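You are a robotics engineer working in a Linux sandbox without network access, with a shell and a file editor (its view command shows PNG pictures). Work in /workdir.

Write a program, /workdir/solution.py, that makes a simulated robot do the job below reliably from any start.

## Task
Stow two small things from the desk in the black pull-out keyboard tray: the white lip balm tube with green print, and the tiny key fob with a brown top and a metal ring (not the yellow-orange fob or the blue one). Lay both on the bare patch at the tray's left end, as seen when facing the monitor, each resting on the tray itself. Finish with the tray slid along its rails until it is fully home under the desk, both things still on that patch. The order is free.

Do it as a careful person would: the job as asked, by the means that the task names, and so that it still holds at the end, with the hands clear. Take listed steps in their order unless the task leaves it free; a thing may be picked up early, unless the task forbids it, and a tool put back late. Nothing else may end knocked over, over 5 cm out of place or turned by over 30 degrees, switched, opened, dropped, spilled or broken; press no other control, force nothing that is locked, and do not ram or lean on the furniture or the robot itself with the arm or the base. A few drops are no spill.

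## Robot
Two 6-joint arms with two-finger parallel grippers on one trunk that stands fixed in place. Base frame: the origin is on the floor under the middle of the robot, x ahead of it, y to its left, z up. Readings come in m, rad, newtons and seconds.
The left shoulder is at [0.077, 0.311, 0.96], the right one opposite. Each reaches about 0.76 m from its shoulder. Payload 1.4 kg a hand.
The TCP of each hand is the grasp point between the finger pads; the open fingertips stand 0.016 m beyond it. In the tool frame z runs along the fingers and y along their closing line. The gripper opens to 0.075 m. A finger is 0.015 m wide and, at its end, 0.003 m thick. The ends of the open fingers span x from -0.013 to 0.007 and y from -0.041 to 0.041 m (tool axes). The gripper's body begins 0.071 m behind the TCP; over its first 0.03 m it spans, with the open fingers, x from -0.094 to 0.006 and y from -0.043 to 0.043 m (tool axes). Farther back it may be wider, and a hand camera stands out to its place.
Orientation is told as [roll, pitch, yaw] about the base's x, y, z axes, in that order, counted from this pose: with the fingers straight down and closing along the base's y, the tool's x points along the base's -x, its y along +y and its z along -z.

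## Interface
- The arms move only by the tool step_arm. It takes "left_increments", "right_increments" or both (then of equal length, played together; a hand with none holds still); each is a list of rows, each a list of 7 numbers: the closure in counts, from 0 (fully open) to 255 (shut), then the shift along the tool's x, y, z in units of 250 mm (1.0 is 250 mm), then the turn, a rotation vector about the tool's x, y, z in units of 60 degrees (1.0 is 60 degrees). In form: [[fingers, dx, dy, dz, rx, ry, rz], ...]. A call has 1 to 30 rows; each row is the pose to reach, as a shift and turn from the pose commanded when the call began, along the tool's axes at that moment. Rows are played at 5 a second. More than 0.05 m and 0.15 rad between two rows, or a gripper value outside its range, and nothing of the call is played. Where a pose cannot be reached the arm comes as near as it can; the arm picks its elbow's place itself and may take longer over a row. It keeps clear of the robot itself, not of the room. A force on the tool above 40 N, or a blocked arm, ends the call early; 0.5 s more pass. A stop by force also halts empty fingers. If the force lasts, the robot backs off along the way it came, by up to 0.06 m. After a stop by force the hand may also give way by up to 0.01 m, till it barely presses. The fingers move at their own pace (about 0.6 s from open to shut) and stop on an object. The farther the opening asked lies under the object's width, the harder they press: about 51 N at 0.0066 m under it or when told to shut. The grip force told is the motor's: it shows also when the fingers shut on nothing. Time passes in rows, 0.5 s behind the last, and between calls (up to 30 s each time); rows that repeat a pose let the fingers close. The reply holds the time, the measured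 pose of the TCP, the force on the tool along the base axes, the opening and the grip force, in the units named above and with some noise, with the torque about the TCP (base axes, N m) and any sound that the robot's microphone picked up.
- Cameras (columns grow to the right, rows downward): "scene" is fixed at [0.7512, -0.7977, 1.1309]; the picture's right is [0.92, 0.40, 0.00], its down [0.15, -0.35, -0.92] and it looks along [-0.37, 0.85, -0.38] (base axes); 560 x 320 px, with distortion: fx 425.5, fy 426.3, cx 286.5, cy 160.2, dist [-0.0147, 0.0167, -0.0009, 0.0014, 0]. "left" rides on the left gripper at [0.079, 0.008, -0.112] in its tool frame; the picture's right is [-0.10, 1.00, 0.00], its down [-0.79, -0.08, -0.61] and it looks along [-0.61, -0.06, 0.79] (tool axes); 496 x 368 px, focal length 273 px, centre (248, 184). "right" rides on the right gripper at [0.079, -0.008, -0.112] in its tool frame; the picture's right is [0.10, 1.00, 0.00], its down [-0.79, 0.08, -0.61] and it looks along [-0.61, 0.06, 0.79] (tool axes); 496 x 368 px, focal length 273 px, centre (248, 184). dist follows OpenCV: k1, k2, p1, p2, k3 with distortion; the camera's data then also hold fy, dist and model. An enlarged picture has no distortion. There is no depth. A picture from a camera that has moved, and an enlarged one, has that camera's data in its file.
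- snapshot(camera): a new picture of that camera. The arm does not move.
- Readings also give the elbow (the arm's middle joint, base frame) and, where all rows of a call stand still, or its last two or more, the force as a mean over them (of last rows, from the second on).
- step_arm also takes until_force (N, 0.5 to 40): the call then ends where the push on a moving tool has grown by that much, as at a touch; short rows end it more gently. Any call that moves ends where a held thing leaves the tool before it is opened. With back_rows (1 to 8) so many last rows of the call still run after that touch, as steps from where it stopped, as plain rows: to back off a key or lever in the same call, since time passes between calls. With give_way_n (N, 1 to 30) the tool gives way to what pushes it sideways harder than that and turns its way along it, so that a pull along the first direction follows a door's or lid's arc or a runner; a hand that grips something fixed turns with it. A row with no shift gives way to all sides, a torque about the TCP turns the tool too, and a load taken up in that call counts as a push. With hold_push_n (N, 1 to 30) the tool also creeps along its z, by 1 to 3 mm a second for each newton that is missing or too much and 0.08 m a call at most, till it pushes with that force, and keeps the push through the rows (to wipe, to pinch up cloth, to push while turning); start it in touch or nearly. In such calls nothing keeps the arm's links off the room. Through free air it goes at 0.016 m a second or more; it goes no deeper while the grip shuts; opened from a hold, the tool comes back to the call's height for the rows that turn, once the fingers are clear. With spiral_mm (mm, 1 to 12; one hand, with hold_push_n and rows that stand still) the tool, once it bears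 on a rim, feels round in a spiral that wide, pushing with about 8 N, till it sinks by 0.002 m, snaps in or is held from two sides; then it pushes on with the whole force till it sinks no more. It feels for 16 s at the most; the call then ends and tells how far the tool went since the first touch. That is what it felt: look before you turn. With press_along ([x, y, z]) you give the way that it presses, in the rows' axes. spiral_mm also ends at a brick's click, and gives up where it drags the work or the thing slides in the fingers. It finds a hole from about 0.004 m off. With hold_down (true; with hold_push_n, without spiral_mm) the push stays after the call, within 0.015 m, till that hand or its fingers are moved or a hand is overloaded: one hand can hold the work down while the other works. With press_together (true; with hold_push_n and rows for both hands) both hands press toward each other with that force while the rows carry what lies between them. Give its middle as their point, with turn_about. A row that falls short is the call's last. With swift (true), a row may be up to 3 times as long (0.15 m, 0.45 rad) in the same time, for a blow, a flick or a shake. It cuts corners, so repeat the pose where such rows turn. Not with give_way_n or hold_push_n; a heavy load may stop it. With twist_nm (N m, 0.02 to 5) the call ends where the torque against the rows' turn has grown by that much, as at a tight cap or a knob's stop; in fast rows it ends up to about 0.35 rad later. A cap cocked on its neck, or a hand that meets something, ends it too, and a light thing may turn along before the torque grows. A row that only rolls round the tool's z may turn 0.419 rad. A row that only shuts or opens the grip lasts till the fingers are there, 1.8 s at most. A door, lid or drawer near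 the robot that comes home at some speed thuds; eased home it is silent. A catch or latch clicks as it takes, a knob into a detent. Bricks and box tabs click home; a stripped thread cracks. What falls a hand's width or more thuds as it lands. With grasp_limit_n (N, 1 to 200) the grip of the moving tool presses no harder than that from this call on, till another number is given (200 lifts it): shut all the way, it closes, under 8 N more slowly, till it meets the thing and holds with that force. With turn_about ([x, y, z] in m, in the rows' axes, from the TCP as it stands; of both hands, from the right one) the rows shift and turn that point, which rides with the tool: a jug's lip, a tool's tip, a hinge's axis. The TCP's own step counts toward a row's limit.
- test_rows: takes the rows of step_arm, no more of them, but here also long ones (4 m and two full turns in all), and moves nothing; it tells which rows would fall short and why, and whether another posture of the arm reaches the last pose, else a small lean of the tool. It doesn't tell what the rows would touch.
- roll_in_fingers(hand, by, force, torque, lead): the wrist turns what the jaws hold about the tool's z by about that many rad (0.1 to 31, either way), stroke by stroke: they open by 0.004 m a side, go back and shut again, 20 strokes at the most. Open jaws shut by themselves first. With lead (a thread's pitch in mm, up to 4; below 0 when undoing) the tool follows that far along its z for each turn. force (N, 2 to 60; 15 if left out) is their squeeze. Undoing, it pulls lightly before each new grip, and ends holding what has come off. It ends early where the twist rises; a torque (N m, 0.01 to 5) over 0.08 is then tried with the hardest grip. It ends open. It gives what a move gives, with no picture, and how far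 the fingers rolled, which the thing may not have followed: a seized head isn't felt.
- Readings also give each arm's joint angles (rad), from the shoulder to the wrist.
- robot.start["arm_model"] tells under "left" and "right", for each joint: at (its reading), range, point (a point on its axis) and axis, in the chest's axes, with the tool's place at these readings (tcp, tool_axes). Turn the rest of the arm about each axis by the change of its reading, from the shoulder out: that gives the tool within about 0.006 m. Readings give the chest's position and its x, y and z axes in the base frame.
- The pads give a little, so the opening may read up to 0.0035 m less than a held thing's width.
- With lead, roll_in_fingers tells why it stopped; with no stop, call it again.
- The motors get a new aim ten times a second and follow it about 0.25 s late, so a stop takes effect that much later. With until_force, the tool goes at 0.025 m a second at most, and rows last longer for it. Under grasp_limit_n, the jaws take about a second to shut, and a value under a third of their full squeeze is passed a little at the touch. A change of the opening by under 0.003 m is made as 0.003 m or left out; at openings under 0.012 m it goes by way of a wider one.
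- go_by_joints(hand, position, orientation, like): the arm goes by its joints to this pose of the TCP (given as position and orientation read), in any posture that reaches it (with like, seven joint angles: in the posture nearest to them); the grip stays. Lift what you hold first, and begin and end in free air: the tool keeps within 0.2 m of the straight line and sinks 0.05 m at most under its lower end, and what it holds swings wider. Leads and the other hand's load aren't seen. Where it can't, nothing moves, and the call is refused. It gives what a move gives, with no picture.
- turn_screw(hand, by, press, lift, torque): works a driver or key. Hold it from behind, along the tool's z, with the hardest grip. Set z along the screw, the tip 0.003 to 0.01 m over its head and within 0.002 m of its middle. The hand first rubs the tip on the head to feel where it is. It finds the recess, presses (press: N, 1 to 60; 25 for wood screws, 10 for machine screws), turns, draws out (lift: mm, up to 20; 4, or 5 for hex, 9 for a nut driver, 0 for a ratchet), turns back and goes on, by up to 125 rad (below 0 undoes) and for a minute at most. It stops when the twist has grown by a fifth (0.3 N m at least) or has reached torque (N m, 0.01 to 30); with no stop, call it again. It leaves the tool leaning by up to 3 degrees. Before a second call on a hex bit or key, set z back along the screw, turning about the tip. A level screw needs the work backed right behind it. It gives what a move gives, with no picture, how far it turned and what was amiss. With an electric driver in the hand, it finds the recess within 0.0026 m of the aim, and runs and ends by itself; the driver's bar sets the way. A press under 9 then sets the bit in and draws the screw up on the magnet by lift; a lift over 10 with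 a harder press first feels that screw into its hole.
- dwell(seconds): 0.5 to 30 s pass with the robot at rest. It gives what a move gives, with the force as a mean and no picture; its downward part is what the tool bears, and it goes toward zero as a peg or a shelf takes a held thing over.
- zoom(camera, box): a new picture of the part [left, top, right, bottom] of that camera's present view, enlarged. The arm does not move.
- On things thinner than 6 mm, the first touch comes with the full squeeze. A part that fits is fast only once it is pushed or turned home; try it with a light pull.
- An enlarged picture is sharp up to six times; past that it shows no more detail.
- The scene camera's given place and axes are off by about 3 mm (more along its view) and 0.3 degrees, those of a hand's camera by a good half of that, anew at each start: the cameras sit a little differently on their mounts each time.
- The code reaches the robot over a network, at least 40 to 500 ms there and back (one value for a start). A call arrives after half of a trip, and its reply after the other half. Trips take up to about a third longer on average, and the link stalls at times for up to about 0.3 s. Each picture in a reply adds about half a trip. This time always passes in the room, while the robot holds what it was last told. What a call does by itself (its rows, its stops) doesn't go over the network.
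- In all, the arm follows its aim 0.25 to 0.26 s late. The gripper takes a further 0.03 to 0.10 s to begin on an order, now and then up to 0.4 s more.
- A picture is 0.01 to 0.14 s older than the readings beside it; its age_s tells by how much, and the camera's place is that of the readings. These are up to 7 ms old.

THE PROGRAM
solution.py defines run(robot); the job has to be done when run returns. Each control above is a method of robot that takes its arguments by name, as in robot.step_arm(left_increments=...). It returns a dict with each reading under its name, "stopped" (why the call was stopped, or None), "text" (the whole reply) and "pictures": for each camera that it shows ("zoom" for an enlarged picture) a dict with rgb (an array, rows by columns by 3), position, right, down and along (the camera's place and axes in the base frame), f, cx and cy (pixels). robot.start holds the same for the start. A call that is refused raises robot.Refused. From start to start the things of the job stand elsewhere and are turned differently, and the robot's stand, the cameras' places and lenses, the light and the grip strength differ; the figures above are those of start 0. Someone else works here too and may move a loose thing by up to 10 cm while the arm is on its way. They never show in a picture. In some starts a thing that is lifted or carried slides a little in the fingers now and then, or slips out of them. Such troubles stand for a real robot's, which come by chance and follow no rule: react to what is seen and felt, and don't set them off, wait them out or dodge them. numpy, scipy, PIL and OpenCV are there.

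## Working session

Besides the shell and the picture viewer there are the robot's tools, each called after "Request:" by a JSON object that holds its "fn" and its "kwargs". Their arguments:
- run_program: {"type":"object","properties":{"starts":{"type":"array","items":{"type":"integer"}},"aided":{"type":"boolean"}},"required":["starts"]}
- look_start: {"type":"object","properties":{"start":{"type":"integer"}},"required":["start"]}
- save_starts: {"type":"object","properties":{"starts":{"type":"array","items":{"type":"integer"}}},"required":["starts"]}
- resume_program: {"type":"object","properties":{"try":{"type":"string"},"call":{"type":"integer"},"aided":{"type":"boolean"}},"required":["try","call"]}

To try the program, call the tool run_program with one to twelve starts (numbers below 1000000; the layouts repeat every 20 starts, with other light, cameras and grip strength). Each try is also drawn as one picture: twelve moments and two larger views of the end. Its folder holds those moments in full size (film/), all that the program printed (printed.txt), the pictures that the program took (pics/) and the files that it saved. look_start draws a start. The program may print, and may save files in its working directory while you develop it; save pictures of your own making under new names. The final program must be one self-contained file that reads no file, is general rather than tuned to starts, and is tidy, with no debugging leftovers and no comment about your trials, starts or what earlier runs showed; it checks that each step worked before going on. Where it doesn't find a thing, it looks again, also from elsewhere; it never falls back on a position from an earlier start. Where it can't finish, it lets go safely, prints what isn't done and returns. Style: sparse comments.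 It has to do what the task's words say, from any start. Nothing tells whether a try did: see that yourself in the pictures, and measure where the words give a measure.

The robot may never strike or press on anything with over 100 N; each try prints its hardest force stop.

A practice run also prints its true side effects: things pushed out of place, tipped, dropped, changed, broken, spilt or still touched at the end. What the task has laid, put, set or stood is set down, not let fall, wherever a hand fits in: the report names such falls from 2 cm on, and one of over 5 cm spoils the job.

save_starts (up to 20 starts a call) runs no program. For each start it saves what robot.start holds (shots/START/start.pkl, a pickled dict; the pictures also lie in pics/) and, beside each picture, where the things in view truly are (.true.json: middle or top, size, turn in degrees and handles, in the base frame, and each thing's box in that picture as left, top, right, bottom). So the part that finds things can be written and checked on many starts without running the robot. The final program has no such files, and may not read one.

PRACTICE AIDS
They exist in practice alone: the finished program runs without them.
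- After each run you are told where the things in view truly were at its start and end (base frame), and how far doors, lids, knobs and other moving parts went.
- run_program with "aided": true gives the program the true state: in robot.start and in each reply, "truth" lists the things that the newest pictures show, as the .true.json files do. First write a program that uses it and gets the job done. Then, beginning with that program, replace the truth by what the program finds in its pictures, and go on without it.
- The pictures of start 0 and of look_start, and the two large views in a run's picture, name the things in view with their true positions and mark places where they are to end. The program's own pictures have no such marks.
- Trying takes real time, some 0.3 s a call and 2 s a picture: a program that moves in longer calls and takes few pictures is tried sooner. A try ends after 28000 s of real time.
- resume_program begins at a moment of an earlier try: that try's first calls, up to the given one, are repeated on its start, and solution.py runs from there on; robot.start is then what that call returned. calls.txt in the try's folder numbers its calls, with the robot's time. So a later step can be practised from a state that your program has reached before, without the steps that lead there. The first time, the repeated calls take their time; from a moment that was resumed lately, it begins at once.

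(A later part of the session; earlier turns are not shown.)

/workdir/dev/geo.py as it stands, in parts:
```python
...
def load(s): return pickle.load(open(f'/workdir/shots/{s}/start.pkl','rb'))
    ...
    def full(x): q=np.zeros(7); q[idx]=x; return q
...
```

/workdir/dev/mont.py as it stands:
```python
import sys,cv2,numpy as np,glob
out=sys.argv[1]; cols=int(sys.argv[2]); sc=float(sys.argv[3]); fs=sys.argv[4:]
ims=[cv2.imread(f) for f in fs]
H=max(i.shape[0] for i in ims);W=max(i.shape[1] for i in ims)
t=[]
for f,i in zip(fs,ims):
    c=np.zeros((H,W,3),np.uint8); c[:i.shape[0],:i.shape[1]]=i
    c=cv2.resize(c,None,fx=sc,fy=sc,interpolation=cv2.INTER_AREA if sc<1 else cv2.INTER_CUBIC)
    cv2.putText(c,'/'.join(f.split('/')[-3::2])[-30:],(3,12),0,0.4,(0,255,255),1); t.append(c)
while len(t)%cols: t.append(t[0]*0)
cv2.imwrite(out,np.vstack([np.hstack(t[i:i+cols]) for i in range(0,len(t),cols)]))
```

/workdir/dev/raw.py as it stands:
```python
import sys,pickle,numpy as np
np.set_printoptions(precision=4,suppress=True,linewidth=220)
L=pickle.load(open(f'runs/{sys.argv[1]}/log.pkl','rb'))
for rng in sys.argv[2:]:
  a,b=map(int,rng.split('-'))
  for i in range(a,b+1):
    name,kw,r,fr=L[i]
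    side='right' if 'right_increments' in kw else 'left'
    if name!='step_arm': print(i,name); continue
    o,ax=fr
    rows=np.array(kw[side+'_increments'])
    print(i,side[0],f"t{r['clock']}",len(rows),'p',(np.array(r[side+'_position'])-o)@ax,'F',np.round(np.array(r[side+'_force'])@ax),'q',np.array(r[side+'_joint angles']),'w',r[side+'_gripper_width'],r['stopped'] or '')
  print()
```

```bash
cd /workdir; grep -v "  push \[" runs/015_start5/trace.txt | cut -c1-250 | sed -n 20,85p
```

```text
[24 t31.1] straddle(lip balm, S(-0.1667 0.1478 89 lv0.7070 sc0.97 su1.00)) -> S(-0.1716 0.1428 89 lv0.7130 sc0.97 su1.00) |fob [-0.2389  0.1487  0.72  ] yaw 144 tilt 3 |balm [-0.1815  0.1526  0.715 ] yaw 92 tilt 90
[25 t34.2] set_opening(0.0) -> True @[-0.1705  0.1472  0.7201](89,12,-1) d[1. 0. 0.] F[-2. -2.  0.] w0.0154 |fob [-0.2389  0.1487  0.72  ] yaw 144 tilt 3 |balm [-0.1808  0.1523  0.715 ] yaw 92 tilt 90
[25 t34.2] pick(lip balm) -> (array([[-0.9793,  0.    , -0.2026],
       [-0.0014,  1.    ,  0.0069],
        cpu1.1
[25 t34.2] plan_place(lip balm) -> [-0.0289 -0.0358  0.576 ](90,12,24)
[27 t38.9] travel([-0.015  0.108  0.772](90,12,24), (-0.39, -0.02, 0.108, 0.3, 0.7669999999999999, 0.7969999999999999)) -> True @[-0.0157  0.1113  0.7773](90,12,24) d[ 1. -3. -5.] F[-10.  -2.   2.] w0.0154
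[30 t45.2] settle([-0.0289 -0.0358  0.61  ](90,12,24), 0.003) -> True @[-0.0293 -0.036   0.6094](90,12,24) d[ 1.  1. -4.] F[-6.  0.  4.] w0.0154
[30 t45.2] carry([-0.0289 -0.0358  0.576 ](90,12,24)) -> True
[38 t52.5] touch_down(0.5559999999999999) -> 0.584164694376243 @[-0.0246 -0.0359  0.5957](90,12,25) d[-4.  1. -0.] F[ 7. -1. -3.] w0.0154 |fob [-0.2405  0.1642  0.712 ] yaw 144 tilt 3 |balm [-0.0377 -0.0142  0.5775] yaw 87 tilt 93
[39 t54.3] set_opening(0.032) -> True @[-0.025  -0.0351  0.5989](91,12,25) d[-4.  0.  1.] F[ 9. -1. -5.] w0.0321 |fob [-0.2405  0.1642  0.712 ] yaw 144 tilt 3 |balm [-0.0385 -0.0135  0.576 ] yaw 87 tilt 90
[40 t56.0] let_go() -> None |fob [-0.2405  0.1642  0.712 ] yaw 144 tilt 3 |balm [-0.0385 -0.0135  0.576 ] yaw 87 tilt 90
[41 t56.0] spot(lip balm, view) -> S(-0.0187 -0.0371 85 lv0.5842 sc0.96 su1.00) |fob [-0.2405  0.1642  0.712 ] yaw 144 tilt 3 |balm [-0.0385 -0.0135  0.576 ] yaw 87 tilt 90
[41 t56.0] check(lip balm) -> None |fob [-0.2405  0.1642  0.712 ] yaw 144 tilt 3 |balm [-0.0385 -0.0135  0.576 ] yaw 87 tilt 90
[42 t57.3] set_opening(0.042) -> True @[-0.0313 -0.0345  0.6463](90,12,24) d[ 3. -0.  8.] F[ 8. -1. -6.] w0.0424 |fob [-0.2405  0.1642  0.712 ] yaw 144 tilt 3 |balm [-0.0385 -0.0135  0.576 ] yaw 87 tilt 90
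[42 t57.3] search(key fob) -> S(-0.2114 0.1401 142 lv0.7070 sc0.87 su0.09)
[44 t67.7] travel([-0.2275  0.1526  0.8007](-38,24,-0)) -> True @[-0.229   0.1522  0.7959](-38,23,0) d[1. 0. 5.] F[ 0. -1. -2.] w0.0424 cpu1.2
[45 t67.7] spot(key fob, view) -> S(-0.2165 0.1450 140 lv0.7070 sc0.92 su0.19) |fob [-0.2389  0.1487  0.72  ] yaw 144 tilt 3 |balm [-0.0385 -0.0135  0.576 ] yaw 87 tilt 90
[46 t69.5] travel([-0.2203  0.1481  0.758 ](-40,24,-0)) -> True @[-0.2205  0.1505  0.762 ](-39,24,-0) d[ 0. -2. -4.] F[-2. -2.  2.] w0.0424
[47 t69.5] spot(key fob, view) -> S(-0.2197 0.1405 140 lv0.7070 sc0.90 su0.19) |fob [-0.2389  0.1487  0.72  ] yaw 144 tilt 3 |balm [-0.0385 -0.0135  0.576 ] yaw 87 tilt 90
[47 t69.5] hover(key fob, S(-0.2114 0.1401 142 lv0.7070 sc0.87 su0.09)) -> S(-0.2197 0.1405 140 lv0.7070 sc0.90 su0.19) cpu1.8
[49 t71.9] settle([-0.2197  0.1405  0.737 ](-40,24,-0)) -> True @[-0.2207  0.1414  0.7374](-40,24,-0) d[-2. -4. -5.] F[1. 0. 2.] w0.0424
[57 t79.2] touch_down(0.695) -> 0.7148392486066624 @[-0.2222  0.1403  0.7232](-40,24,0) d[-0. -3. -1.] F[ 2.  1. -2.] w0.0424 |fob [-0.2389  0.1487  0.72  ] yaw 144 tilt 3 |balm [-0.0385 -0.0135  0.576 ] yaw 87 tilt 90
[62 t84.3] settle([-0.2291  0.1432  0.7342](-40,24,-0)) -> True @[-0.2311  0.1414  0.7324](-40,24,1) d[-2.  1. -4.] F[-5. -2.  2.] w0.0424
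[69 t90.6] touch_down(0.7028392486066624) -> 0.714330479195985 @[-0.2322  0.1409  0.723 ](-40,24,1) d[-0.  1. -1.] F[ 1. -1. -1.] w0.0424 |fob [-0.2389  0.1487  0.72  ] yaw 144 tilt 3 |balm [-0.0385 -0.0135  0.576 ] yaw 87 tilt 90
[70 t90.6] straddle(key fob, S(-0.2197 0.1405 140 lv0.7070 sc0.90 su0.19)) -> S(-0.2281 0.1431 135 lv0.7143 sc0.77 su0.18) |fob [-0.2389  0.1487  0.72  ] yaw 144 tilt 3 |balm [-0.0385 -0.0135  0.576 ] yaw 87 tilt 90
[71 t93.7] set_opening(0.0) -> True @[-0.2333  0.1411  0.724 ](-40,24,1) d[ 1.  1. -2.] F[-0. -2.  0.] w0.0146 |fob [-0.241   0.1451  0.72  ] yaw 143 tilt 4 |balm [-0.0385 -0.0135  0.576 ] yaw 87 tilt 90
[71 t93.7] pick(key fob) -> (array([[ 0.9151, -0.    , -0.4032],
       [-0.0065, -0.9999, -0.0146],
        cpu2.1
[71 t93.7] plan_place(key fob) -> [ 0.0157 -0.043   0.576 ](-30,44,-12) cpu2.5
   !! 73 ['stopped in row 9 (left hand): the held thing left the tool; the commanded pose is now the measured one']
[73 t100.9] travel([-0.015  0.108  0.772](-30,44,-12), (-0.39, -0.02, 0.108, 0.3, 0.7669999999999999, 0.7969999999999999)) -> False @[-0.0665  0.1163  0.7755](-32,39,-9) d[0. 0. 0.] F[1. 1. 0.] w0.0
[73 t100.9] carry([ 0.0157 -0.043   0.576 ](-30,44,-12)) -> False
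[74 t103.0] set_opening(0.032) -> True @[-0.0665  0.1165  0.7757](-32,39,-9) d[ 0. -0.  3.] F[ 0. -0. -0.] w0.0321 |fob [-0.1461  0.1304  0.713 ] yaw -119 tilt 130 |balm [-0.0385 -0.0135  0.576 ] yaw 87 tilt 90
[75 t104.7] let_go() -> None |fob [-0.1461  0.1304  0.713 ] yaw -119 tilt 130 |balm [-0.0385 -0.0135  0.576 ] yaw 87 tilt 90
[76 t111.2] travel([-0.1   0.13  0.85](72,18,8)) -> True @[-0.0988  0.128   0.854 ](72,18,8) d[-1.  2. -4.] F[-4. -1. -1.] w0.0321
[77 t111.2] spot(key fob, view) -> S(-0.1178 0.1310 60 lv0.7070 sc0.79 su0.01) |fob [-0.1461  0.1304  0.713 ] yaw -119 tilt 130 |balm [-0.0385 -0.0135  0.576 ] yaw 87 tilt 90
[77 t111.2] search(key fob) -> S(-0.1178 0.1310 60 lv0.7070 sc0.79 su0.01)
[78 t112.8] set_opening(0.042) -> True @[-0.0995  0.1283  0.8544](72,18,8) d[-1.  2. -3.] F[-6. -1.  0.] w0.0421 |fob [-0.1461  0.1304  0.713 ] yaw -119 tilt 130 |balm [-0.0385 -0.0135  0.576 ] yaw 87 tilt 90
[78 t112.8] search(lip balm) -> S(-0.0187 -0.0371 85 lv0.5842 sc0.96 su1.00)
[79 t116.5] travel([-0.0424 -0.052   0.6736](70,28,20)) -> True @[-0.0403 -0.0522  0.6798](70,28,20) d[-2.  0. -6.] F[1. 1. 1.] w0.0421
[80 t116.5] spot(lip balm, view) -> S(-0.0152 -0.0393 85 lv0.5842 sc0.95 su1.00) |fob [-0.1491  0.1474  0.714 ] yaw -119 tilt 130 |balm [-0.0385 -0.0135  0.576 ] yaw 87 tilt 90
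[81 t118.2] travel([-0.0211 -0.0435  0.6337](70,32,20)) -> True @[-0.0181 -0.0446  0.64  ](71,32,21) d[-3.  1. -6.] F[-11.   2.   5.] w0.0421
[82 t118.2] spot(lip balm, view) -> S(-0.0211 -0.0388 85 lv0.5842 sc0.94 su1.00) |fob [-0.1491  0.1474  0.714 ] yaw -119 tilt 130 |balm [-0.0385 -0.0135  0.576 ] yaw 87 tilt 90
[82 t118.2] hover(lip balm, S(-0.0187 -0.0371 85 lv0.5842 sc0.96 su1.00)) -> S(-0.0211 -0.0388 85 lv0.5842 sc0.94 su1.00)
[84 t121.0] settle([-0.0211 -0.0388  0.6142](70,28,20)) -> True @[-0.0219 -0.0384  0.6144](70,28,20) d[-2.  2. -6.] F[-8.  1.  4.] w0.0421
[93 t129.2] touch_down(0.572164694376243) -> 0.5847247722872476 @[-0.0203 -0.0378  0.5993](70,28,20) d[-4.  1. -1.] F[ 7. -2. -2.] w0.0418 |fob [-0.1491  0.1474  0.714 ] yaw -119 tilt 130 |balm [-0.0385 -0.0135  0.576 ] yaw 87 tilt 90
[94 t129.2] straddle(lip balm, S(-0.0211 -0.0388 85 lv0.5842 sc0.94 su1.00)) -> S(-0.0228 -0.0369 83 lv0.5847 sc0.83 su1.00) |fob [-0.1491  0.1474  0.714 ] yaw -119 tilt 130 |balm [-0.0385 -0.0135  0.576 ] yaw 87 tilt 90
[95 t131.3] set_opening(0.024) -> True @[-0.0241 -0.0373  0.5973](70,28,19) d[-0.  1.  1.] F[ 2. -1. -2.] w0.0238 |fob [-0.1491  0.1474  0.714 ] yaw -119 tilt 130 |balm [-0.0367 -0.0142  0.576 ] yaw 84 tilt 90
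[100 t136.1] touch_down(0.5727247722872476) -> 0.5858232069121896 @[-0.0207 -0.0375  0.5977](70,28,20) d[-4.  1. -1.] F[12. -3. -6.] w0.0238 |fob [-0.1491  0.1474  0.714 ] yaw -119 tilt 130 |balm [-0.0339 -0.0142  0.576 ] yaw 84 tilt 90
[101 t137.7] set_opening(0.0) -> True @[-0.0231 -0.0375  0.5961](70,28,20) d[-1.  1.  1.] F[ 7. -2. -0.] w0.0149 |fob [-0.1491  0.1474  0.714 ] yaw -119 tilt 130 |balm [-0.037 -0.013  0.576] yaw 65 tilt 90
[101 t137.7] pick(lip balm) -> (array([[-0.8819, -0.    , -0.4715],
       [ 0.1612,  0.9397, -0.3016],
       
[101 t137.7] plan_place(lip balm) -> [-0.027  -0.0398  0.576 ](90,28,28)
[103 t142.0] travel([-0.027  -0.0398  0.636 ](90,28,28), (-0.03, 0.03, -0.07, 0.03, 0.618, 0.6579999999999999)) -> True @[-0.0334 -0.0379  0.6261](89,28,27) d[ 6. -2. 10.] F[ 4. -0. -2.] w0.0149
[105 t144.1] settle([-0.027  -0.0398  0.61  ](90,28,28), 0.003) -> True @[-0.0288 -0.0398  0.6079](90,28,28) d[ 0. -0. -4.] F[-8.  3.  4.] w0.0149
[105 t144.1] carry([-0.027  -0.0398  0.576 ](90,28,28)) -> True
[112 t150.3] touch_down(0.5559999999999999) -> 0.5881133178550582 @[-0.0251 -0.041   0.5992](91,28,29) d[-4.  1. -0.] F[ 7. -0. -3.] w0.0149 |fob [-0.1491  0.1474  0.714 ] yaw -119 tilt 130 |balm [-0.0358 -0.0126  0.5777] yaw 80 tilt 93
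[113 t152.2] set_opening(0.032) -> True @[-0.0253 -0.0412  0.6017](91,28,29) d[-3.  1.  2.] F[ 1.  0. -2.] w0.0319 |fob [-0.1491  0.1474  0.714 ] yaw -119 tilt 130 |balm [-0.0353 -0.0121  0.576 ] yaw 79 tilt 90
[114 t153.8] let_go() -> None |fob [-0.1491  0.1474  0.714 ] yaw -119 tilt 130 |balm [-0.0353 -0.0121  0.576 ] yaw 79 tilt 90
[115 t153.8] spot(lip balm, view) -> S(-0.0189 -0.0396 77 lv0.5881 sc0.95 su1.00) |fob [-0.1491  0.1474  0.714 ] yaw -119 tilt 130 |balm [-0.0353 -0.0121  0.576 ] yaw 79 tilt 90
[115 t153.8] check(lip balm) -> None |fob [-0.1491  0.1474  0.714 ] yaw -119 tilt 130 |balm [-0.0353 -0.0121  0.576 ] yaw 79 tilt 90
[116 t155.2] set_opening(0.042) -> True @[-0.0308 -0.0394  0.65  ](90,28,27) d[ 2. -0.  8.] F[ 5. -1. -3.] w0.0418 |fob [-0.1491  0.1474  0.714 ] yaw -119 tilt 130 |balm [-0.0353 -0.0121  0.576 ] yaw 79 tilt 90
[116 t155.2] search(key fob) -> S(-0.1178 0.1310 60 lv0.7070 sc0.79 su0.01)
```

```bash
cd /workdir; python dev/raw.py runs/015_start5 69-75 2>&1 | cut -c1-400 | head -40; cat runs/015_start5/calls.txt | sed -n 68,78p; ls runs/015_start5/pics | head -50; grep -l "held thing left" runs/*/trace.txt runs/*/printed.txt 2>/dev/null
```

```text
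Traceback (most recent call last):
  File "/workdir/dev/raw.py", line 3, in <module>
    L=pickle.load(open(f'runs/{sys.argv[1]}/log.pkl','rb'))
                  ~~~~^^^^^^^^^^^^^^^^^^^^^^^^^^^^^^^^^^^^
FileNotFoundError: [Errno 2] No such file or directory: 'runs/runs/015_start5/log.pkl'
68 89.5 s step_arm
69 90.6 s step_arm
70 90.8 s zoom
71 93.7 s step_arm
72 97.9 s step_arm
73 100.9 s step_arm
74 103.0 s step_arm
75 104.7 s step_arm
76 111.2 s step_arm
77 111.4 s snapshot
78 112.8 s step_arm
000_left.json
000_left.png
000_right.json
000_right.png
000_scene.json
000_scene.png
004_left.json
004_left.png
006_left.json
006_left.png
010_left.json
010_left.png
012_zoom.json
012_zoom.png
014_zoom.json
014_zoom.png
028_zoom.json
028_zoom.png
049_zoom.json
049_zoom.png
054_zoom.json
054_zoom.png
057_zoom.json
057_zoom.png
069_zoom.json
069_zoom.png
083_zoom.json
083_zoom.png
093_left.json
093_left.png
096_zoom.json
096_zoom.png
099_zoom.json
099_zoom.png
112_zoom.json
112_zoom.png
136_zoom.json
136_zoom.png
141_zoom.json
141_zoom.png
142_left.json
142_left.png
145_left.json
145_left.png
148_left.json
148_left.png
150_zoom.json
150_zoom.png
151_left.json
151_left.png
runs/014_start0/trace.txt
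runs/015_start5/trace.txt
runs/014_start0/printed.txt
```

```bash
cd /workdir; cat dev/raw.py; python - <<'EOF'
import pickle, numpy as np
np.set_printoptions(precision=4, suppress=True, linewidth=200)
L=pickle.load(open('runs/015_start5/log.pkl','rb'))
for i in (71,72,73,74):
    name,kw,r,f=L[i]
    print(i,name,{k:(len(v) if isinstance(v,list) else v) for k,v in kw.items()})
    print(r['text'][:700])
    for t in r.get('truth',[]) or []:
        if 'brown' in t['name']: print(t)
EOF
python dev/mont.py /tmp/m.png 3 1 runs/015_start5/pics/069_zoom.png runs/015_start5/pics/083_zoom.png runs/015_start5/pics/093_left.png runs/015_start5/pics/136_zoom.png runs/015_start5/pics/141_zoom.png runs/015_start5/pics/150_zoom.png
```

```text
import sys,pickle,numpy as np
np.set_printoptions(precision=4,suppress=True,linewidth=220)
L=pickle.load(open(f'runs/{sys.argv[1]}/log.pkl','rb'))
for rng in sys.argv[2:]:
  a,b=map(int,rng.split('-'))
  for i in range(a,b+1):
    name,kw,r,fr=L[i]
    side='right' if 'right_increments' in kw else 'left'
    if name!='step_arm': print(i,name); continue
    o,ax=fr
    rows=np.array(kw[side+'_increments'])
    print(i,side[0],f"t{r['clock']}",len(rows),'p',(np.array(r[side+'_position'])-o)@ax,'F',np.round(np.array(r[side+'_force'])@ax),'q',np.array(r[side+'_joint angles']),'w',r[side+'_gripper_width'],r['stopped'] or '')
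  print()
71 step_arm {'left_increments': 2, 'grasp_limit_n': 20}
clock: 93.7
left_position: [0.4174, 0.1276, 0.7328]
left_orientation: [-0.023, -0.412, -1.488]
left_force: [-1.3, -1.1, 0.4]
left_mean force: [-1.65, 0.1, 0.67]
left_moment: [0.04, 0.0, 0.01]
left_gripper_width: 0.0146
left_finger_force: 16.8
left_joint angles: [0.386, 0.738, 0.0, 1.866, 0.365, 1.196, -1.073]
left_elbow: [0.2431, 0.226, 1.1549]
right_position: [0.2495, -0.4009, 0.9792]
right_orientation: [-0.002, 0.002, -0.004]
right_force: [0.5, 0.2, -0.1]
right_mean force: [0.6, 0.07, -0.25]
right_moment: [-0.08, -0.02, 0.0]
right_gripper_width: 0.0751
right_finger_force: 0.1
right_joint angles: [-0.407, -0.066, 0.0, 1.894, 1.316, 1.574, -0.403]
right_elbow: [0.0619, -0.3012, 1.2229]
left 
{'name': 'brown key fob', 'centre': [0.425, 0.142, 0.712], 'size': [0.038, 0.035, 0.012], 'yaw': -172.0, 'tilt': 4, 'foot_top_z': [0.705, 0.72]}
{'name': "brown key fob's button", 'centre': [0.415, 0.131, 0.72], 'handles': [[0.415, 0.13, 0.724]], 'moves': 'slides', 'axis': [-0.03, 0.06, -1.0], 'now': -0.0, 'shut_open': [0.0, 0.004]}
72 step_arm {'left_increments': 5}
clock: 97.9
left_position: [0.4131, 0.1294, 0.7698]
left_orientation: [-0.04, -0.403, -1.482]
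left_force: [-2.2, 0.8, -1.8]
left_moment: [-0.03, -0.05, -0.03]
left_gripper_width: 0.0143
left_finger_force: 15.6
left_joint angles: [0.386, 0.642, 0.0, 1.847, 0.497, 1.196, -1.075]
left_elbow: [0.2251, 0.233, 1.1711]
right_position: [0.2495, -0.401, 0.9792]
right_orientation: [-0.002, 0.002, -0.004]
right_force: [0.6, -1.0, 0.2]
right_moment: [-0.04, 0.0, -0.03]
right_gripper_width: 0.0751
right_finger_force: 0.1
right_joint angles: [-0.407, -0.066, 0.0, 1.894, 1.316, 1.574, -0.403]
right_elbow: [0.0619, -0.3012, 1.2229]
left joints allow a turn about the tool's z of: [0.873, -3.316]
chest positi
{'name': 'brown key fob', 'centre': [0.42, 0.144, 0.748], 'size': [0.038, 0.035, 0.012], 'yaw': -173.0, 'tilt': 6, 'foot_top_z': [0.739, 0.756]}
{'name': "brown key fob's button", 'centre': [0.411, 0.133, 0.756], 'handles': [[0.411, 0.132, 0.76]], 'moves': 'slides', 'axis': [-0.07, 0.07, -1.0], 'now': -0.0, 'shut_open': [0.0, 0.004]}
73 step_arm {'left_increments': 12}
clock: 100.9
left_position: [0.5137, -0.0071, 0.7825]
left_orientation: [0.157, -0.688, -1.355]
left_force: [1.2, 0.4, 0.4]
left_moment: [-0.06, -0.01, 0.0]
left_gripper_width: 0.0
left_finger_force: 0.1
left_joint angles: [0.534, 0.873, 0.0, 1.489, 0.164, 1.211, -0.648]
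left_elbow: [0.2512, 0.1871, 1.1301]
right_position: [0.2495, -0.4011, 0.9792]
right_orientation: [-0.004, 0.002, -0.004]
right_force: [0.6, 0.1, 0.5]
right_moment: [-0.02, -0.01, -0.02]
right_gripper_width: 0.0751
right_finger_force: 0.1
right_joint angles: [-0.407, -0.066, 0.0, 1.894, 1.316, 1.574, -0.401]
right_elbow: [0.0619, -0.3012, 1.2229]
left joints allow a turn about the tool's z of: [1.396, -2.793]
chest position:
{'name': 'brown key fob', 'centre': [0.481, 0.067, 0.714], 'size': [0.038, 0.035, 0.012], 'yaw': -74.0, 'tilt': 130, 'foot_top_z': [0.693, 0.736]}
{'name': "brown key fob's button", 'centre': [0.471, 0.053, 0.713], 'handles': [[0.469, 0.053, 0.711]], 'moves': 'slides', 'axis': [0.77, 0.03, 0.64], 'now': -0.0, 'shut_open': [0.0, 0.004]}
74 step_arm {'left_increments': 6}
clock: 103.0
left_position: [0.5138, -0.007, 0.7827]
left_orientation: [0.157, -0.688, -1.355]
left_force: [-0.1, -0.5, -0.5]
left_moment: [0.0, -0.06, 0.01]
left_gripper_width: 0.0321
left_finger_force: 0.1
left_joint angles: [0.534, 0.873, 0.0, 1.489, 0.164, 1.211, -0.648]
left_elbow: [0.2512, 0.1871, 1.1301]
right_position: [0.2495, -0.4011, 0.9793]
right_orientation: [-0.004, 0.002, -0.004]
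right_force: [0.1, -0.2, -0.3]
right_moment: [-0.03, 0.0, 0.02]
right_gripper_width: 0.0751
right_finger_force: 0.0
right_joint angles: [-0.407, -0.066, 0.0, 1.894, 1.316, 1.574, -0.403]
right_elbow: [0.0619, -0.3012, 1.2229]
left joints allow a turn about the tool's z of: [1.396, -2.793]
chest positi
{'name': 'brown key fob', 'centre': [0.481, 0.067, 0.714], 'size': [0.038, 0.035, 0.012], 'yaw': -74.0, 'tilt': 130, 'foot_top_z': [0.693, 0.736]}
{'name': "brown key fob's button", 'centre': [0.471, 0.053, 0.713], 'handles': [[0.469, 0.053, 0.711]], 'moves': 'slides', 'axis': [0.77, 0.03, 0.64], 'now': -0.0, 'shut_open': [0.0, 0.004]}
```

View /tmp/m.png

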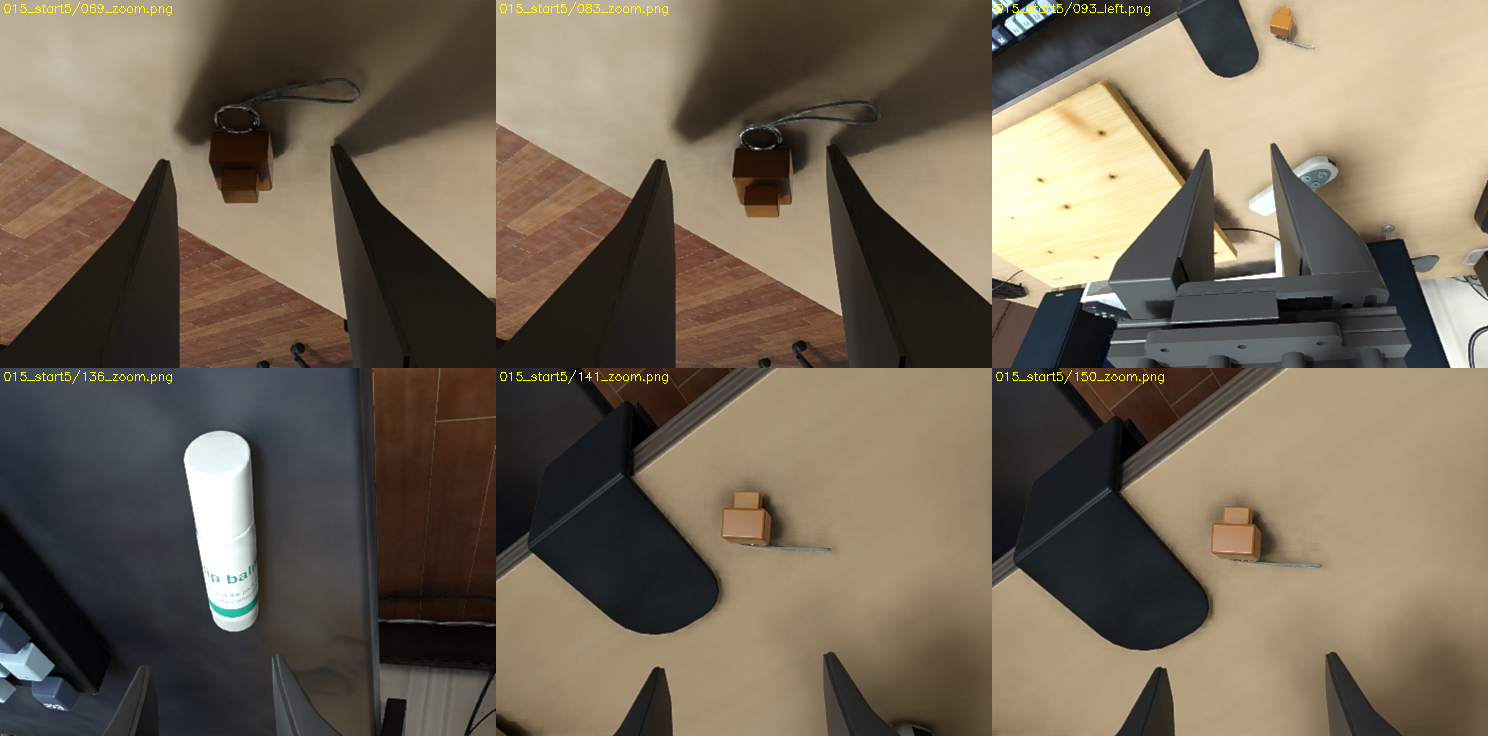

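```bash
cd /workdir; cat > /tmp/s.py <<'EOF'
import pickle,glob,numpy as np,os
n=0
for d in sorted(glob.glob('runs/*')):
    p=d+'/log.pkl'
    if not os.path.exists(p): print(d,'nolog'); continue
    try: L=pickle.load(open(p,'rb'))
    except Exception as e: print(d,'err'); continue
    held=0; t=0; prev=None; ws=[]
    for i,e in enumerate(L):
        r=e[2]
        if e[0]!='step_arm': continue
        w=r.get('left_gripper_width'); ff=r.get('left_finger_force')
        h=ff>5 and 0.008<w<0.023
        if h and prev is not None: t+=r['clock']-prev
        prev=r['clock'] if h else None
        if r.get('stopped') and 'held' in r['stopped']: print('   SLIP',d,i,r['stopped'][:60])
    n+=t
    print(d[5:],int(t),end='; ')
print('\ntotal hold',n)
EOF
python /tmp/s.py
```

```text
Traceback (most recent call last):
  File "/tmp/s.py", line 10, in <module>
    r=e[2]
      ~^^^
IndexError: tuple index out of range
```

```bash
cd /workdir; sed -i 's/        r=e\[2\]/        if len(e)<3 or not isinstance(e[2],dict): continue\n        r=e[2]/' /tmp/s.py; python /tmp/s.py
```

```text
002_start4 0; 003_start14 0; 004_start4 0; 006_start4 52; 007_start0 21; 007_start1 32; 007_start11 51; 007_start16 0; 007_start19 21; 007_start2 39; 007_start3 48; 007_start5 24; runs/008_start16 nolog
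009_start1 41; 009_start11 63; 009_start16 0; 009_start19 41; 009_start2 50; 009_start5 39; 010_start12 54; 010_start17 50; 010_start20 45; 010_start21 44; 010_start31 49; 010_start36 41; 011_start10 50; 011_start13 0; 011_start31 76; 011_start36 54; 011_start6 50; 011_start7 50; 011_start8 51; 011_start9 52; 012_start11 61; 012_start12 47; 012_start13 62; 012_start15 63; 012_start18 43; 012_start31 58; 012_start36 61; 012_start8 76; 013_start40 51; 013_start41 44; 013_start42 62; 013_start43 80; 013_start44 58; 013_start45 43; 013_start46 47; 013_start47 62; 013_start56 46; 013_start76 44;    SLIP runs/014_start0 135 stopped in row 5 (left hand): the held thing left the tool; 
014_start0 47; 014_start1 46; 014_start2 33; 014_start3 54; 014_start4 79; 014_start9 52; 015_start0 55; 015_start10 67; 015_start14 98;    SLIP runs/015_start5 73 stopped in row 9 (left hand): the held thing left the tool; 
015_start5 35; 
total hold 2784.299999999999
```

```bash
cd /workdir; python - <<'EOF'
import pickle, numpy as np
L=pickle.load(open('runs/015_start5/log.pkl','rb'))
rows=L[73][1]['left_increments']
print(np.round(rows,3)[[0,5,-1]])
open('solution.py','w').write(f'''
import numpy as np
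from scipy.spatial.transform import Rotation as R
rows=np.array({rows})
def show(r):
    t={{x["name"]:x for x in r["truth"]}}
    b=t.get("brown key fob's button"); f=t.get("brown key fob")
    rot=R.from_euler("xyz",r["left_orientation"]).as_matrix()@np.diag([-1,1,-1.])
    print(r["clock"], r["left_gripper_width"], r["left_finger_force"], np.round((np.array(b["centre"])-r["left_position"])@rot*1000), np.round(np.array(b["axis"])@rot,2), r.get("stopped"))
def run(robot):
    show(robot.start)
    for i in range(3):
        show(robot.dwell(seconds=1.5))
    p=np.zeros(3); q=R.identity()
    for k in range(0,12,2):
        part=rows[k:k+2]; out=[]
        for r in part:
            out.append([255,*q.inv().apply(r[1:4]-p),*(q.inv()*R.from_rotvec(r[4:]*np.pi/3)).as_rotvec()/(np.pi/3)])
        p=part[-1][1:4]; q=R.from_rotvec(part[-1][4:]*np.pi/3)
        show(robot.step_arm(left_increments=np.array(out).tolist()))
''')
EOF
```

```text
[[ 2.55e+02 -1.40e-02  9.00e-03  6.00e-03 -6.00e-03 -6.00e-03 -3.00e-03]
 [ 2.55e+02 -3.44e-01  2.21e-01  1.42e-01 -1.52e-01 -1.63e-01 -8.50e-02]
 [ 2.55e+02 -6.89e-01  4.43e-01  2.86e-01 -3.05e-01 -3.26e-01 -1.69e-01]]
```

Request:
{"fn": "resume_program", "kwargs": {"try": "015_start5", "call": 72, "aided": true}}

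```text
start 5: the program ran to its end; ended at 112 s after 9 calls; force stops 0; side effects: brown key fob was let fall 3 cm into its place; picture: runs/016_start5/film.png
truly, at the start (base frame, m): lip balm middle [0.467, 0.099, 0.715], turned -45.0 degrees; keyboard tray top [0.487, -0.119, 0.568], turned -45.0 degrees; brown key fob middle [0.429, 0.144, 0.712], turned -171.0 degrees; keyboard tray middle [0.714, -0.284, 0.558], slid to 0.24 (shut 0.0, open 0.24); brown key fob's button middle [0.419, 0.132, 0.72], slid to -0.0 (shut 0.0, open 0.004); lip balm cap middle [0.448, 0.079, 0.715], turned -45.0 degrees; white remote's on button middle [0.609, 0.177, 0.723], slid to -0.0 (shut 0.0, open 0.001); white remote's cooler button middle [0.623, 0.163, 0.723], slid to -0.0 (shut 0.0, open 0.001); left clamp knob middle [0.513, 0.021, 0.637], turned to 0.0 degrees (shut 0.0, open 90.0); white remote's warmer button middle [0.629, 0.18, 0.723], slid to -0.0 (shut 0.0, open 0.001); white remote's mode button middle [0.643, 0.166, 0.723], slid to -0.0 (shut 0.0, open 0.001); white remote control middle [0.659, 0.161, 0.715], turned 72.0 degrees; left ctrl key middle [0.497, -0.217, 0.593], slid to -0.0 (shut 0.0, open 0.004); left shift key middle [0.517, -0.211, 0.594], slid to -0.0 (shut 0.0, open 0.004); caps lock key middle [0.527, -0.194, 0.595], slid to -0.0 (shut 0.0, open 0.004); Tab key middle [0.539, -0.179, 0.597], slid to -0.0 (shut 0.0, open 0.004)
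truly, at the end (base frame, m): lip balm middle [0.449, -0.12, 0.576], turned -48.0 degrees; keyboard tray top [0.487, -0.119, 0.568], turned -45.0 degrees; brown key fob middle [0.499, 0.053, 0.714], turned -144.0 degrees; keyboard tray middle [0.714, -0.284, 0.558], slid to 0.24 (shut 0.0, open 0.24); brown key fob's button middle [0.495, 0.039, 0.723], slid to -0.0 (shut 0.0, open 0.004); left clamp knob middle [0.513, 0.021, 0.637], turned to 0.0 degrees (shut 0.0, open 90.0); escape key middle [0.567, -0.145, 0.6], slid to -0.0 (shut 0.0, open 0.004); white remote's cooler button middle [0.623, 0.163, 0.723], slid to -0.0 (shut 0.0, open 0.001); tick key middle [0.549, -0.162, 0.598], slid to -0.0 (shut 0.0, open 0.004); white remote's on button middle [0.609, 0.177, 0.723], slid to -0.0 (shut 0.0, open 0.001); white remote's mode button middle [0.643, 0.166, 0.723], slid to -0.0 (shut 0.0, open 0.001); white remote control middle [0.659, 0.161, 0.715], turned 72.0 degrees; 1 key middle [0.563, -0.176, 0.598], slid to -0.0 (shut 0.0, open 0.004); F1 key middle [0.593, -0.172, 0.6], slid to -0.0 (shut 0.0, open 0.004); white remote's warmer button middle [0.629, 0.18, 0.723], slid to -0.0 (shut 0.0, open 0.001); Tab key middle [0.539, -0.179, 0.597], slid to -0.0 (shut 0.0, open 0.004)
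truly, parts that move: keyboard tray slides from 0 (shut) to 240 (open) mm: 240 at the start, 240 to 240 on the way, 240 at the end; brown key fob's button slides from 0 (shut) to 4 (open) mm: -0 at the start, -0 to -0 on the way, -0 at the end; white remote's on button slides from 0 (shut) to 1 (open) mm: -0 at the start, -0 to -0 on the way, -0 at the end; white remote's cooler button slides from 0 (shut) to 1 (open) mm: -0 at the start, -0 to -0 on the way, -0 at the end; left clamp knob turns from 0 (shut) to 90 (open) degrees: 0 at the start, 0 to 0 on the way, 0 at the end; white remote's warmer button slides from 0 (shut) to 1 (open) mm: -0 at the start, -0 to -0 on the way, -0 at the end; white remote's mode button slides from 0 (shut) to 1 (open) mm: -0 at the start, -0 to -0 on the way, -0 at the end; left ctrl key slides from 0 (shut) to 4 (open) mm: -0 at the start, -0 to -0 on the way, -0 at the end
97.9 0.0143 16.4 [ 9. -1. 11.] [ 0.46 -0.03  0.89] None
100.1 0.0143 15.6 [ 8. -2. 11.] [ 0.46 -0.03  0.89] None
102.2 0.0143 16.1 [ 8. -2. 11.] [ 0.46 -0.03  0.89] None
104.4 0.0143 16.5 [ 8. -2. 11.] [ 0.46 -0.03  0.89] None
105.4 0.0143 16.1 [11. -1. 10.] [ 0.46 -0.03  0.89] None
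106.5 0.0143 16.4 [12.  0. 12.] [ 0.47 -0.02  0.88] None
108.8 0.0 0.1 [30.  7. 52.] [ 0.46 -0.02  0.88] stopped in row 2 (left hand): the held thing left the tool; the commanded pose is now the measured one
109.8 0.0 0.1 [ 73. -12.  21.] [ 0.54 -0.07  0.84] None
110.9 0.0 0.1 [102. -19. -10.] [ 0.59 -0.1   0.8 ] None
111.9 0.0 0.0 [114. -22. -26.] [ 0.61 -0.11  0.78] None
```

```bash
cd /workdir; cat > /tmp/s2.py <<'EOF'
import pickle,glob,numpy as np,os
from scipy.spatial.transform import Rotation as R
np.set_printoptions(precision=0,suppress=True,linewidth=200)
for d in sorted(glob.glob('runs/01[0-5]*')):
    p=d+'/log.pkl'
    if not os.path.exists(p): continue
    L=pickle.load(open(p,'rb'))
    seq=[]
    def flush():
        if len(seq)>3:
            name=seq[0][0]
            P=np.array([s[1] for s in seq]); A=np.array([s[2] for s in seq]); W=np.array([s[3] for s in seq])
            k=min(len(seq),7)
            dp=P[k-1]-P[0]; da=np.degrees(np.arccos(np.clip(A[:k]@A[0],-1,1))).max()
            if abs(dp[2])>6 or da>9 or abs(W[k-1]-W[0])>0.0008: print(d[5:],name,seq[0][4],'dp',dp,'ang',round(da),'w',W[0],W[k-1], P[:k,2])
            allv.append((name,*dp,da))
    allv=globals().setdefault('allv',[])
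    for i,e in enumerate(L):
        r=e[2]
        if e[0]!='step_arm' or 'left_increments' not in e[1]: continue
        w=r['left_gripper_width']; h=r['left_finger_force']>5 and 0.008<w<0.023
        if not h: flush(); seq=[]; continue
        t={x['name']:x for x in r.get('truth',[]) if 'centre' in x}
        rot=R.from_euler('xyz',r['left_orientation']).as_matrix()@np.diag([-1,1,-1.])
        best=None
        if "brown key fob's button" in t:
            b=t["brown key fob's button"]; v=(np.array(b['centre'])-r['left_position'])@rot*1000
            if np.linalg.norm(v)<28: best=('fob',v,np.array(b['axis'])@rot/np.linalg.norm(b['axis']))
        if 'lip balm' in t and 'lip balm cap' in t:
            a,c=np.array(t['lip balm']['centre']),np.array(t['lip balm cap']['centre'])
            v=(a*.74+c*.26-r['left_position'])@rot*1000
            if np.linalg.norm(v)<30 and (best is None or np.linalg.norm(v)<np.linalg.norm(best[1])): best=('balm',v,(a-c)@rot/np.linalg.norm(a-c))
        if best and (not seq or seq[0][0]==best[0]): seq.append((*best,w,i))
for n in('fob','balm'):
    v=np.array([a[1:] for a in allv if a[0]==n]); print(n,len(v),v.mean(0),v.std(0))
EOF
python /tmp/s2.py
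```

```text
011_start31 fob 25 dp [10. 13.  6.] ang 3 w 0.015 0.0148 [ 5.  6.  9. 11. 11. 10. 11.]
011_start8 balm 65 dp [-8.  6.  6.] ang 2 w 0.0154 0.0154 [13. 12. 16. 19. 18. 18. 19.]
012_start12 balm 29 dp [-7. -0.  6.] ang 3 w 0.0153 0.015 [10. 11. 12. 14. 16. 16. 16.]
012_start12 fob 81 dp [-7.  2.  6.] ang 4 w 0.0143 0.0143 [3. 4. 7. 9. 9. 9. 9.]
012_start18 fob 68 dp [ 7.  8. 10.] ang 12 w 0.0144 0.0141 [ 4.  5.  9. 13. 13. 13. 14.]
012_start8 balm 26 dp [-9.  5.  6.] ang 2 w 0.0154 0.0154 [13. 14. 16. 19. 19. 20. 19.]
014_start0 fob 69 dp [10.  8. 10.] ang 8 w 0.0144 0.014 [ 6.  7. 14. 16. 16. 15. 16.]
014_start1 fob 52 dp [12.  6.  7.] ang 3 w 0.0143 0.014 [ 8.  8. 14. 15. 15. 15. 15.]
014_start3 balm 27 dp [ 3. -1.  9.] ang 3 w 0.0155 0.0136 [ 9. 17. 18. 17. 18. 18. 18.]
014_start4 balm 25 dp [ 1. -1.  9.] ang 6 w 0.0152 0.0138 [ 8. 18. 18. 18. 18. 18. 17.]
014_start4 fob 69 dp [5. 2. 7.] ang 3 w 0.0141 0.0141 [ 5.  6.  8. 13. 12. 12. 12.]
fob 37 [5. 5. 3. 3.] [8. 6. 3. 2.]
balm 37 [-4.  2.  3.  2.] [4. 2. 3. 1.]
```

```bash
cd /workdir/dev; mkdir -p bak1; cp p*.py wrap.py bak1/; cat > /tmp/h.py <<'EOF'
import numpy as np
from scipy.spatial import ConvexHull
np.set_printoptions(precision=2,suppress=True)
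def block(h,z0,z1): return np.array([(x,y,z) for x in(-h,h) for y in(-h,h) for z in(z0,z1)])
a=np.linspace(0,2*np.pi,8,endpoint=False)
P=np.vstack([block(.0067,.0005,.0105),block(.0036,.0105,.0165),np.c_[.0115+.0045*np.cos(a),.0045*np.sin(a),np.full(8,.002)],[(.016,-.003,.001),(.022,-.03,.001),(.027,-.029,.001)]])
H=ConvexHull(P); rng=np.random.default_rng(0)
for com in([.0005,-.0005,.006],[.002,-.002,.0055]):
    com=np.array(com); d=rng.normal(size=(600,3)); d/=np.linalg.norm(d,axis=1)[:,None]
    for it in range(1500):
        h=(P-com)@d.T; w=np.exp((h-h.max(0))/1e-4); g=(w.T@(P-com))/w.sum(0)[:,None]
        d-=0.6*g; d/=np.linalg.norm(d,axis=1)[:,None]
    out=[]
    for v in d:
        for o in out:
            if o[0]@v>.99: o[1]+=1;break
        else: out.append([v,1])
    print(com)
    for v,n in sorted(out,key=lambda o:-o[1]): print(v,n,'dip',round(np.degrees(np.arcsin(v[2]))),'az',round(np.degrees(np.arctan2(v[1],v[0]))))
EOF
python /tmp/h.py
```

```text
[ 0.   -0.    0.01]
[ 0. -0. -1.] 163 dip -90 az -45
[0. 1. 0.] 129 dip 0 az 90
[-1. -0.  0.] 126 dip 0 az -180
[0.76 0.28 0.59] 70 dip 36 az 20
[-0.63 -0.77  0.  ] 44 dip 0 az -129
[-0.4  -0.72  0.57] 28 dip 35 az -119
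[ 0. -0.  1.] 22 dip 90 az -45
[-0.01 -0.51  0.86] 18 dip 59 az -92
[ 0.   -0.    0.01]
[ 0. -0. -1.] 192 dip -90 az -44
[0.76 0.27 0.59] 95 dip 36 az 20
[0. 1. 0.] 91 dip 0 az 90
[-1. -0. -0.] 77 dip 0 az -180
[-0.4  -0.72  0.57] 55 dip 35 az -119
[-0.63 -0.77  0.  ] 43 dip 0 az -129
[-0.01 -0.51  0.86] 33 dip 59 az -91
[ 0.02 -0.02  1.  ] 14 dip 88 az -45
```

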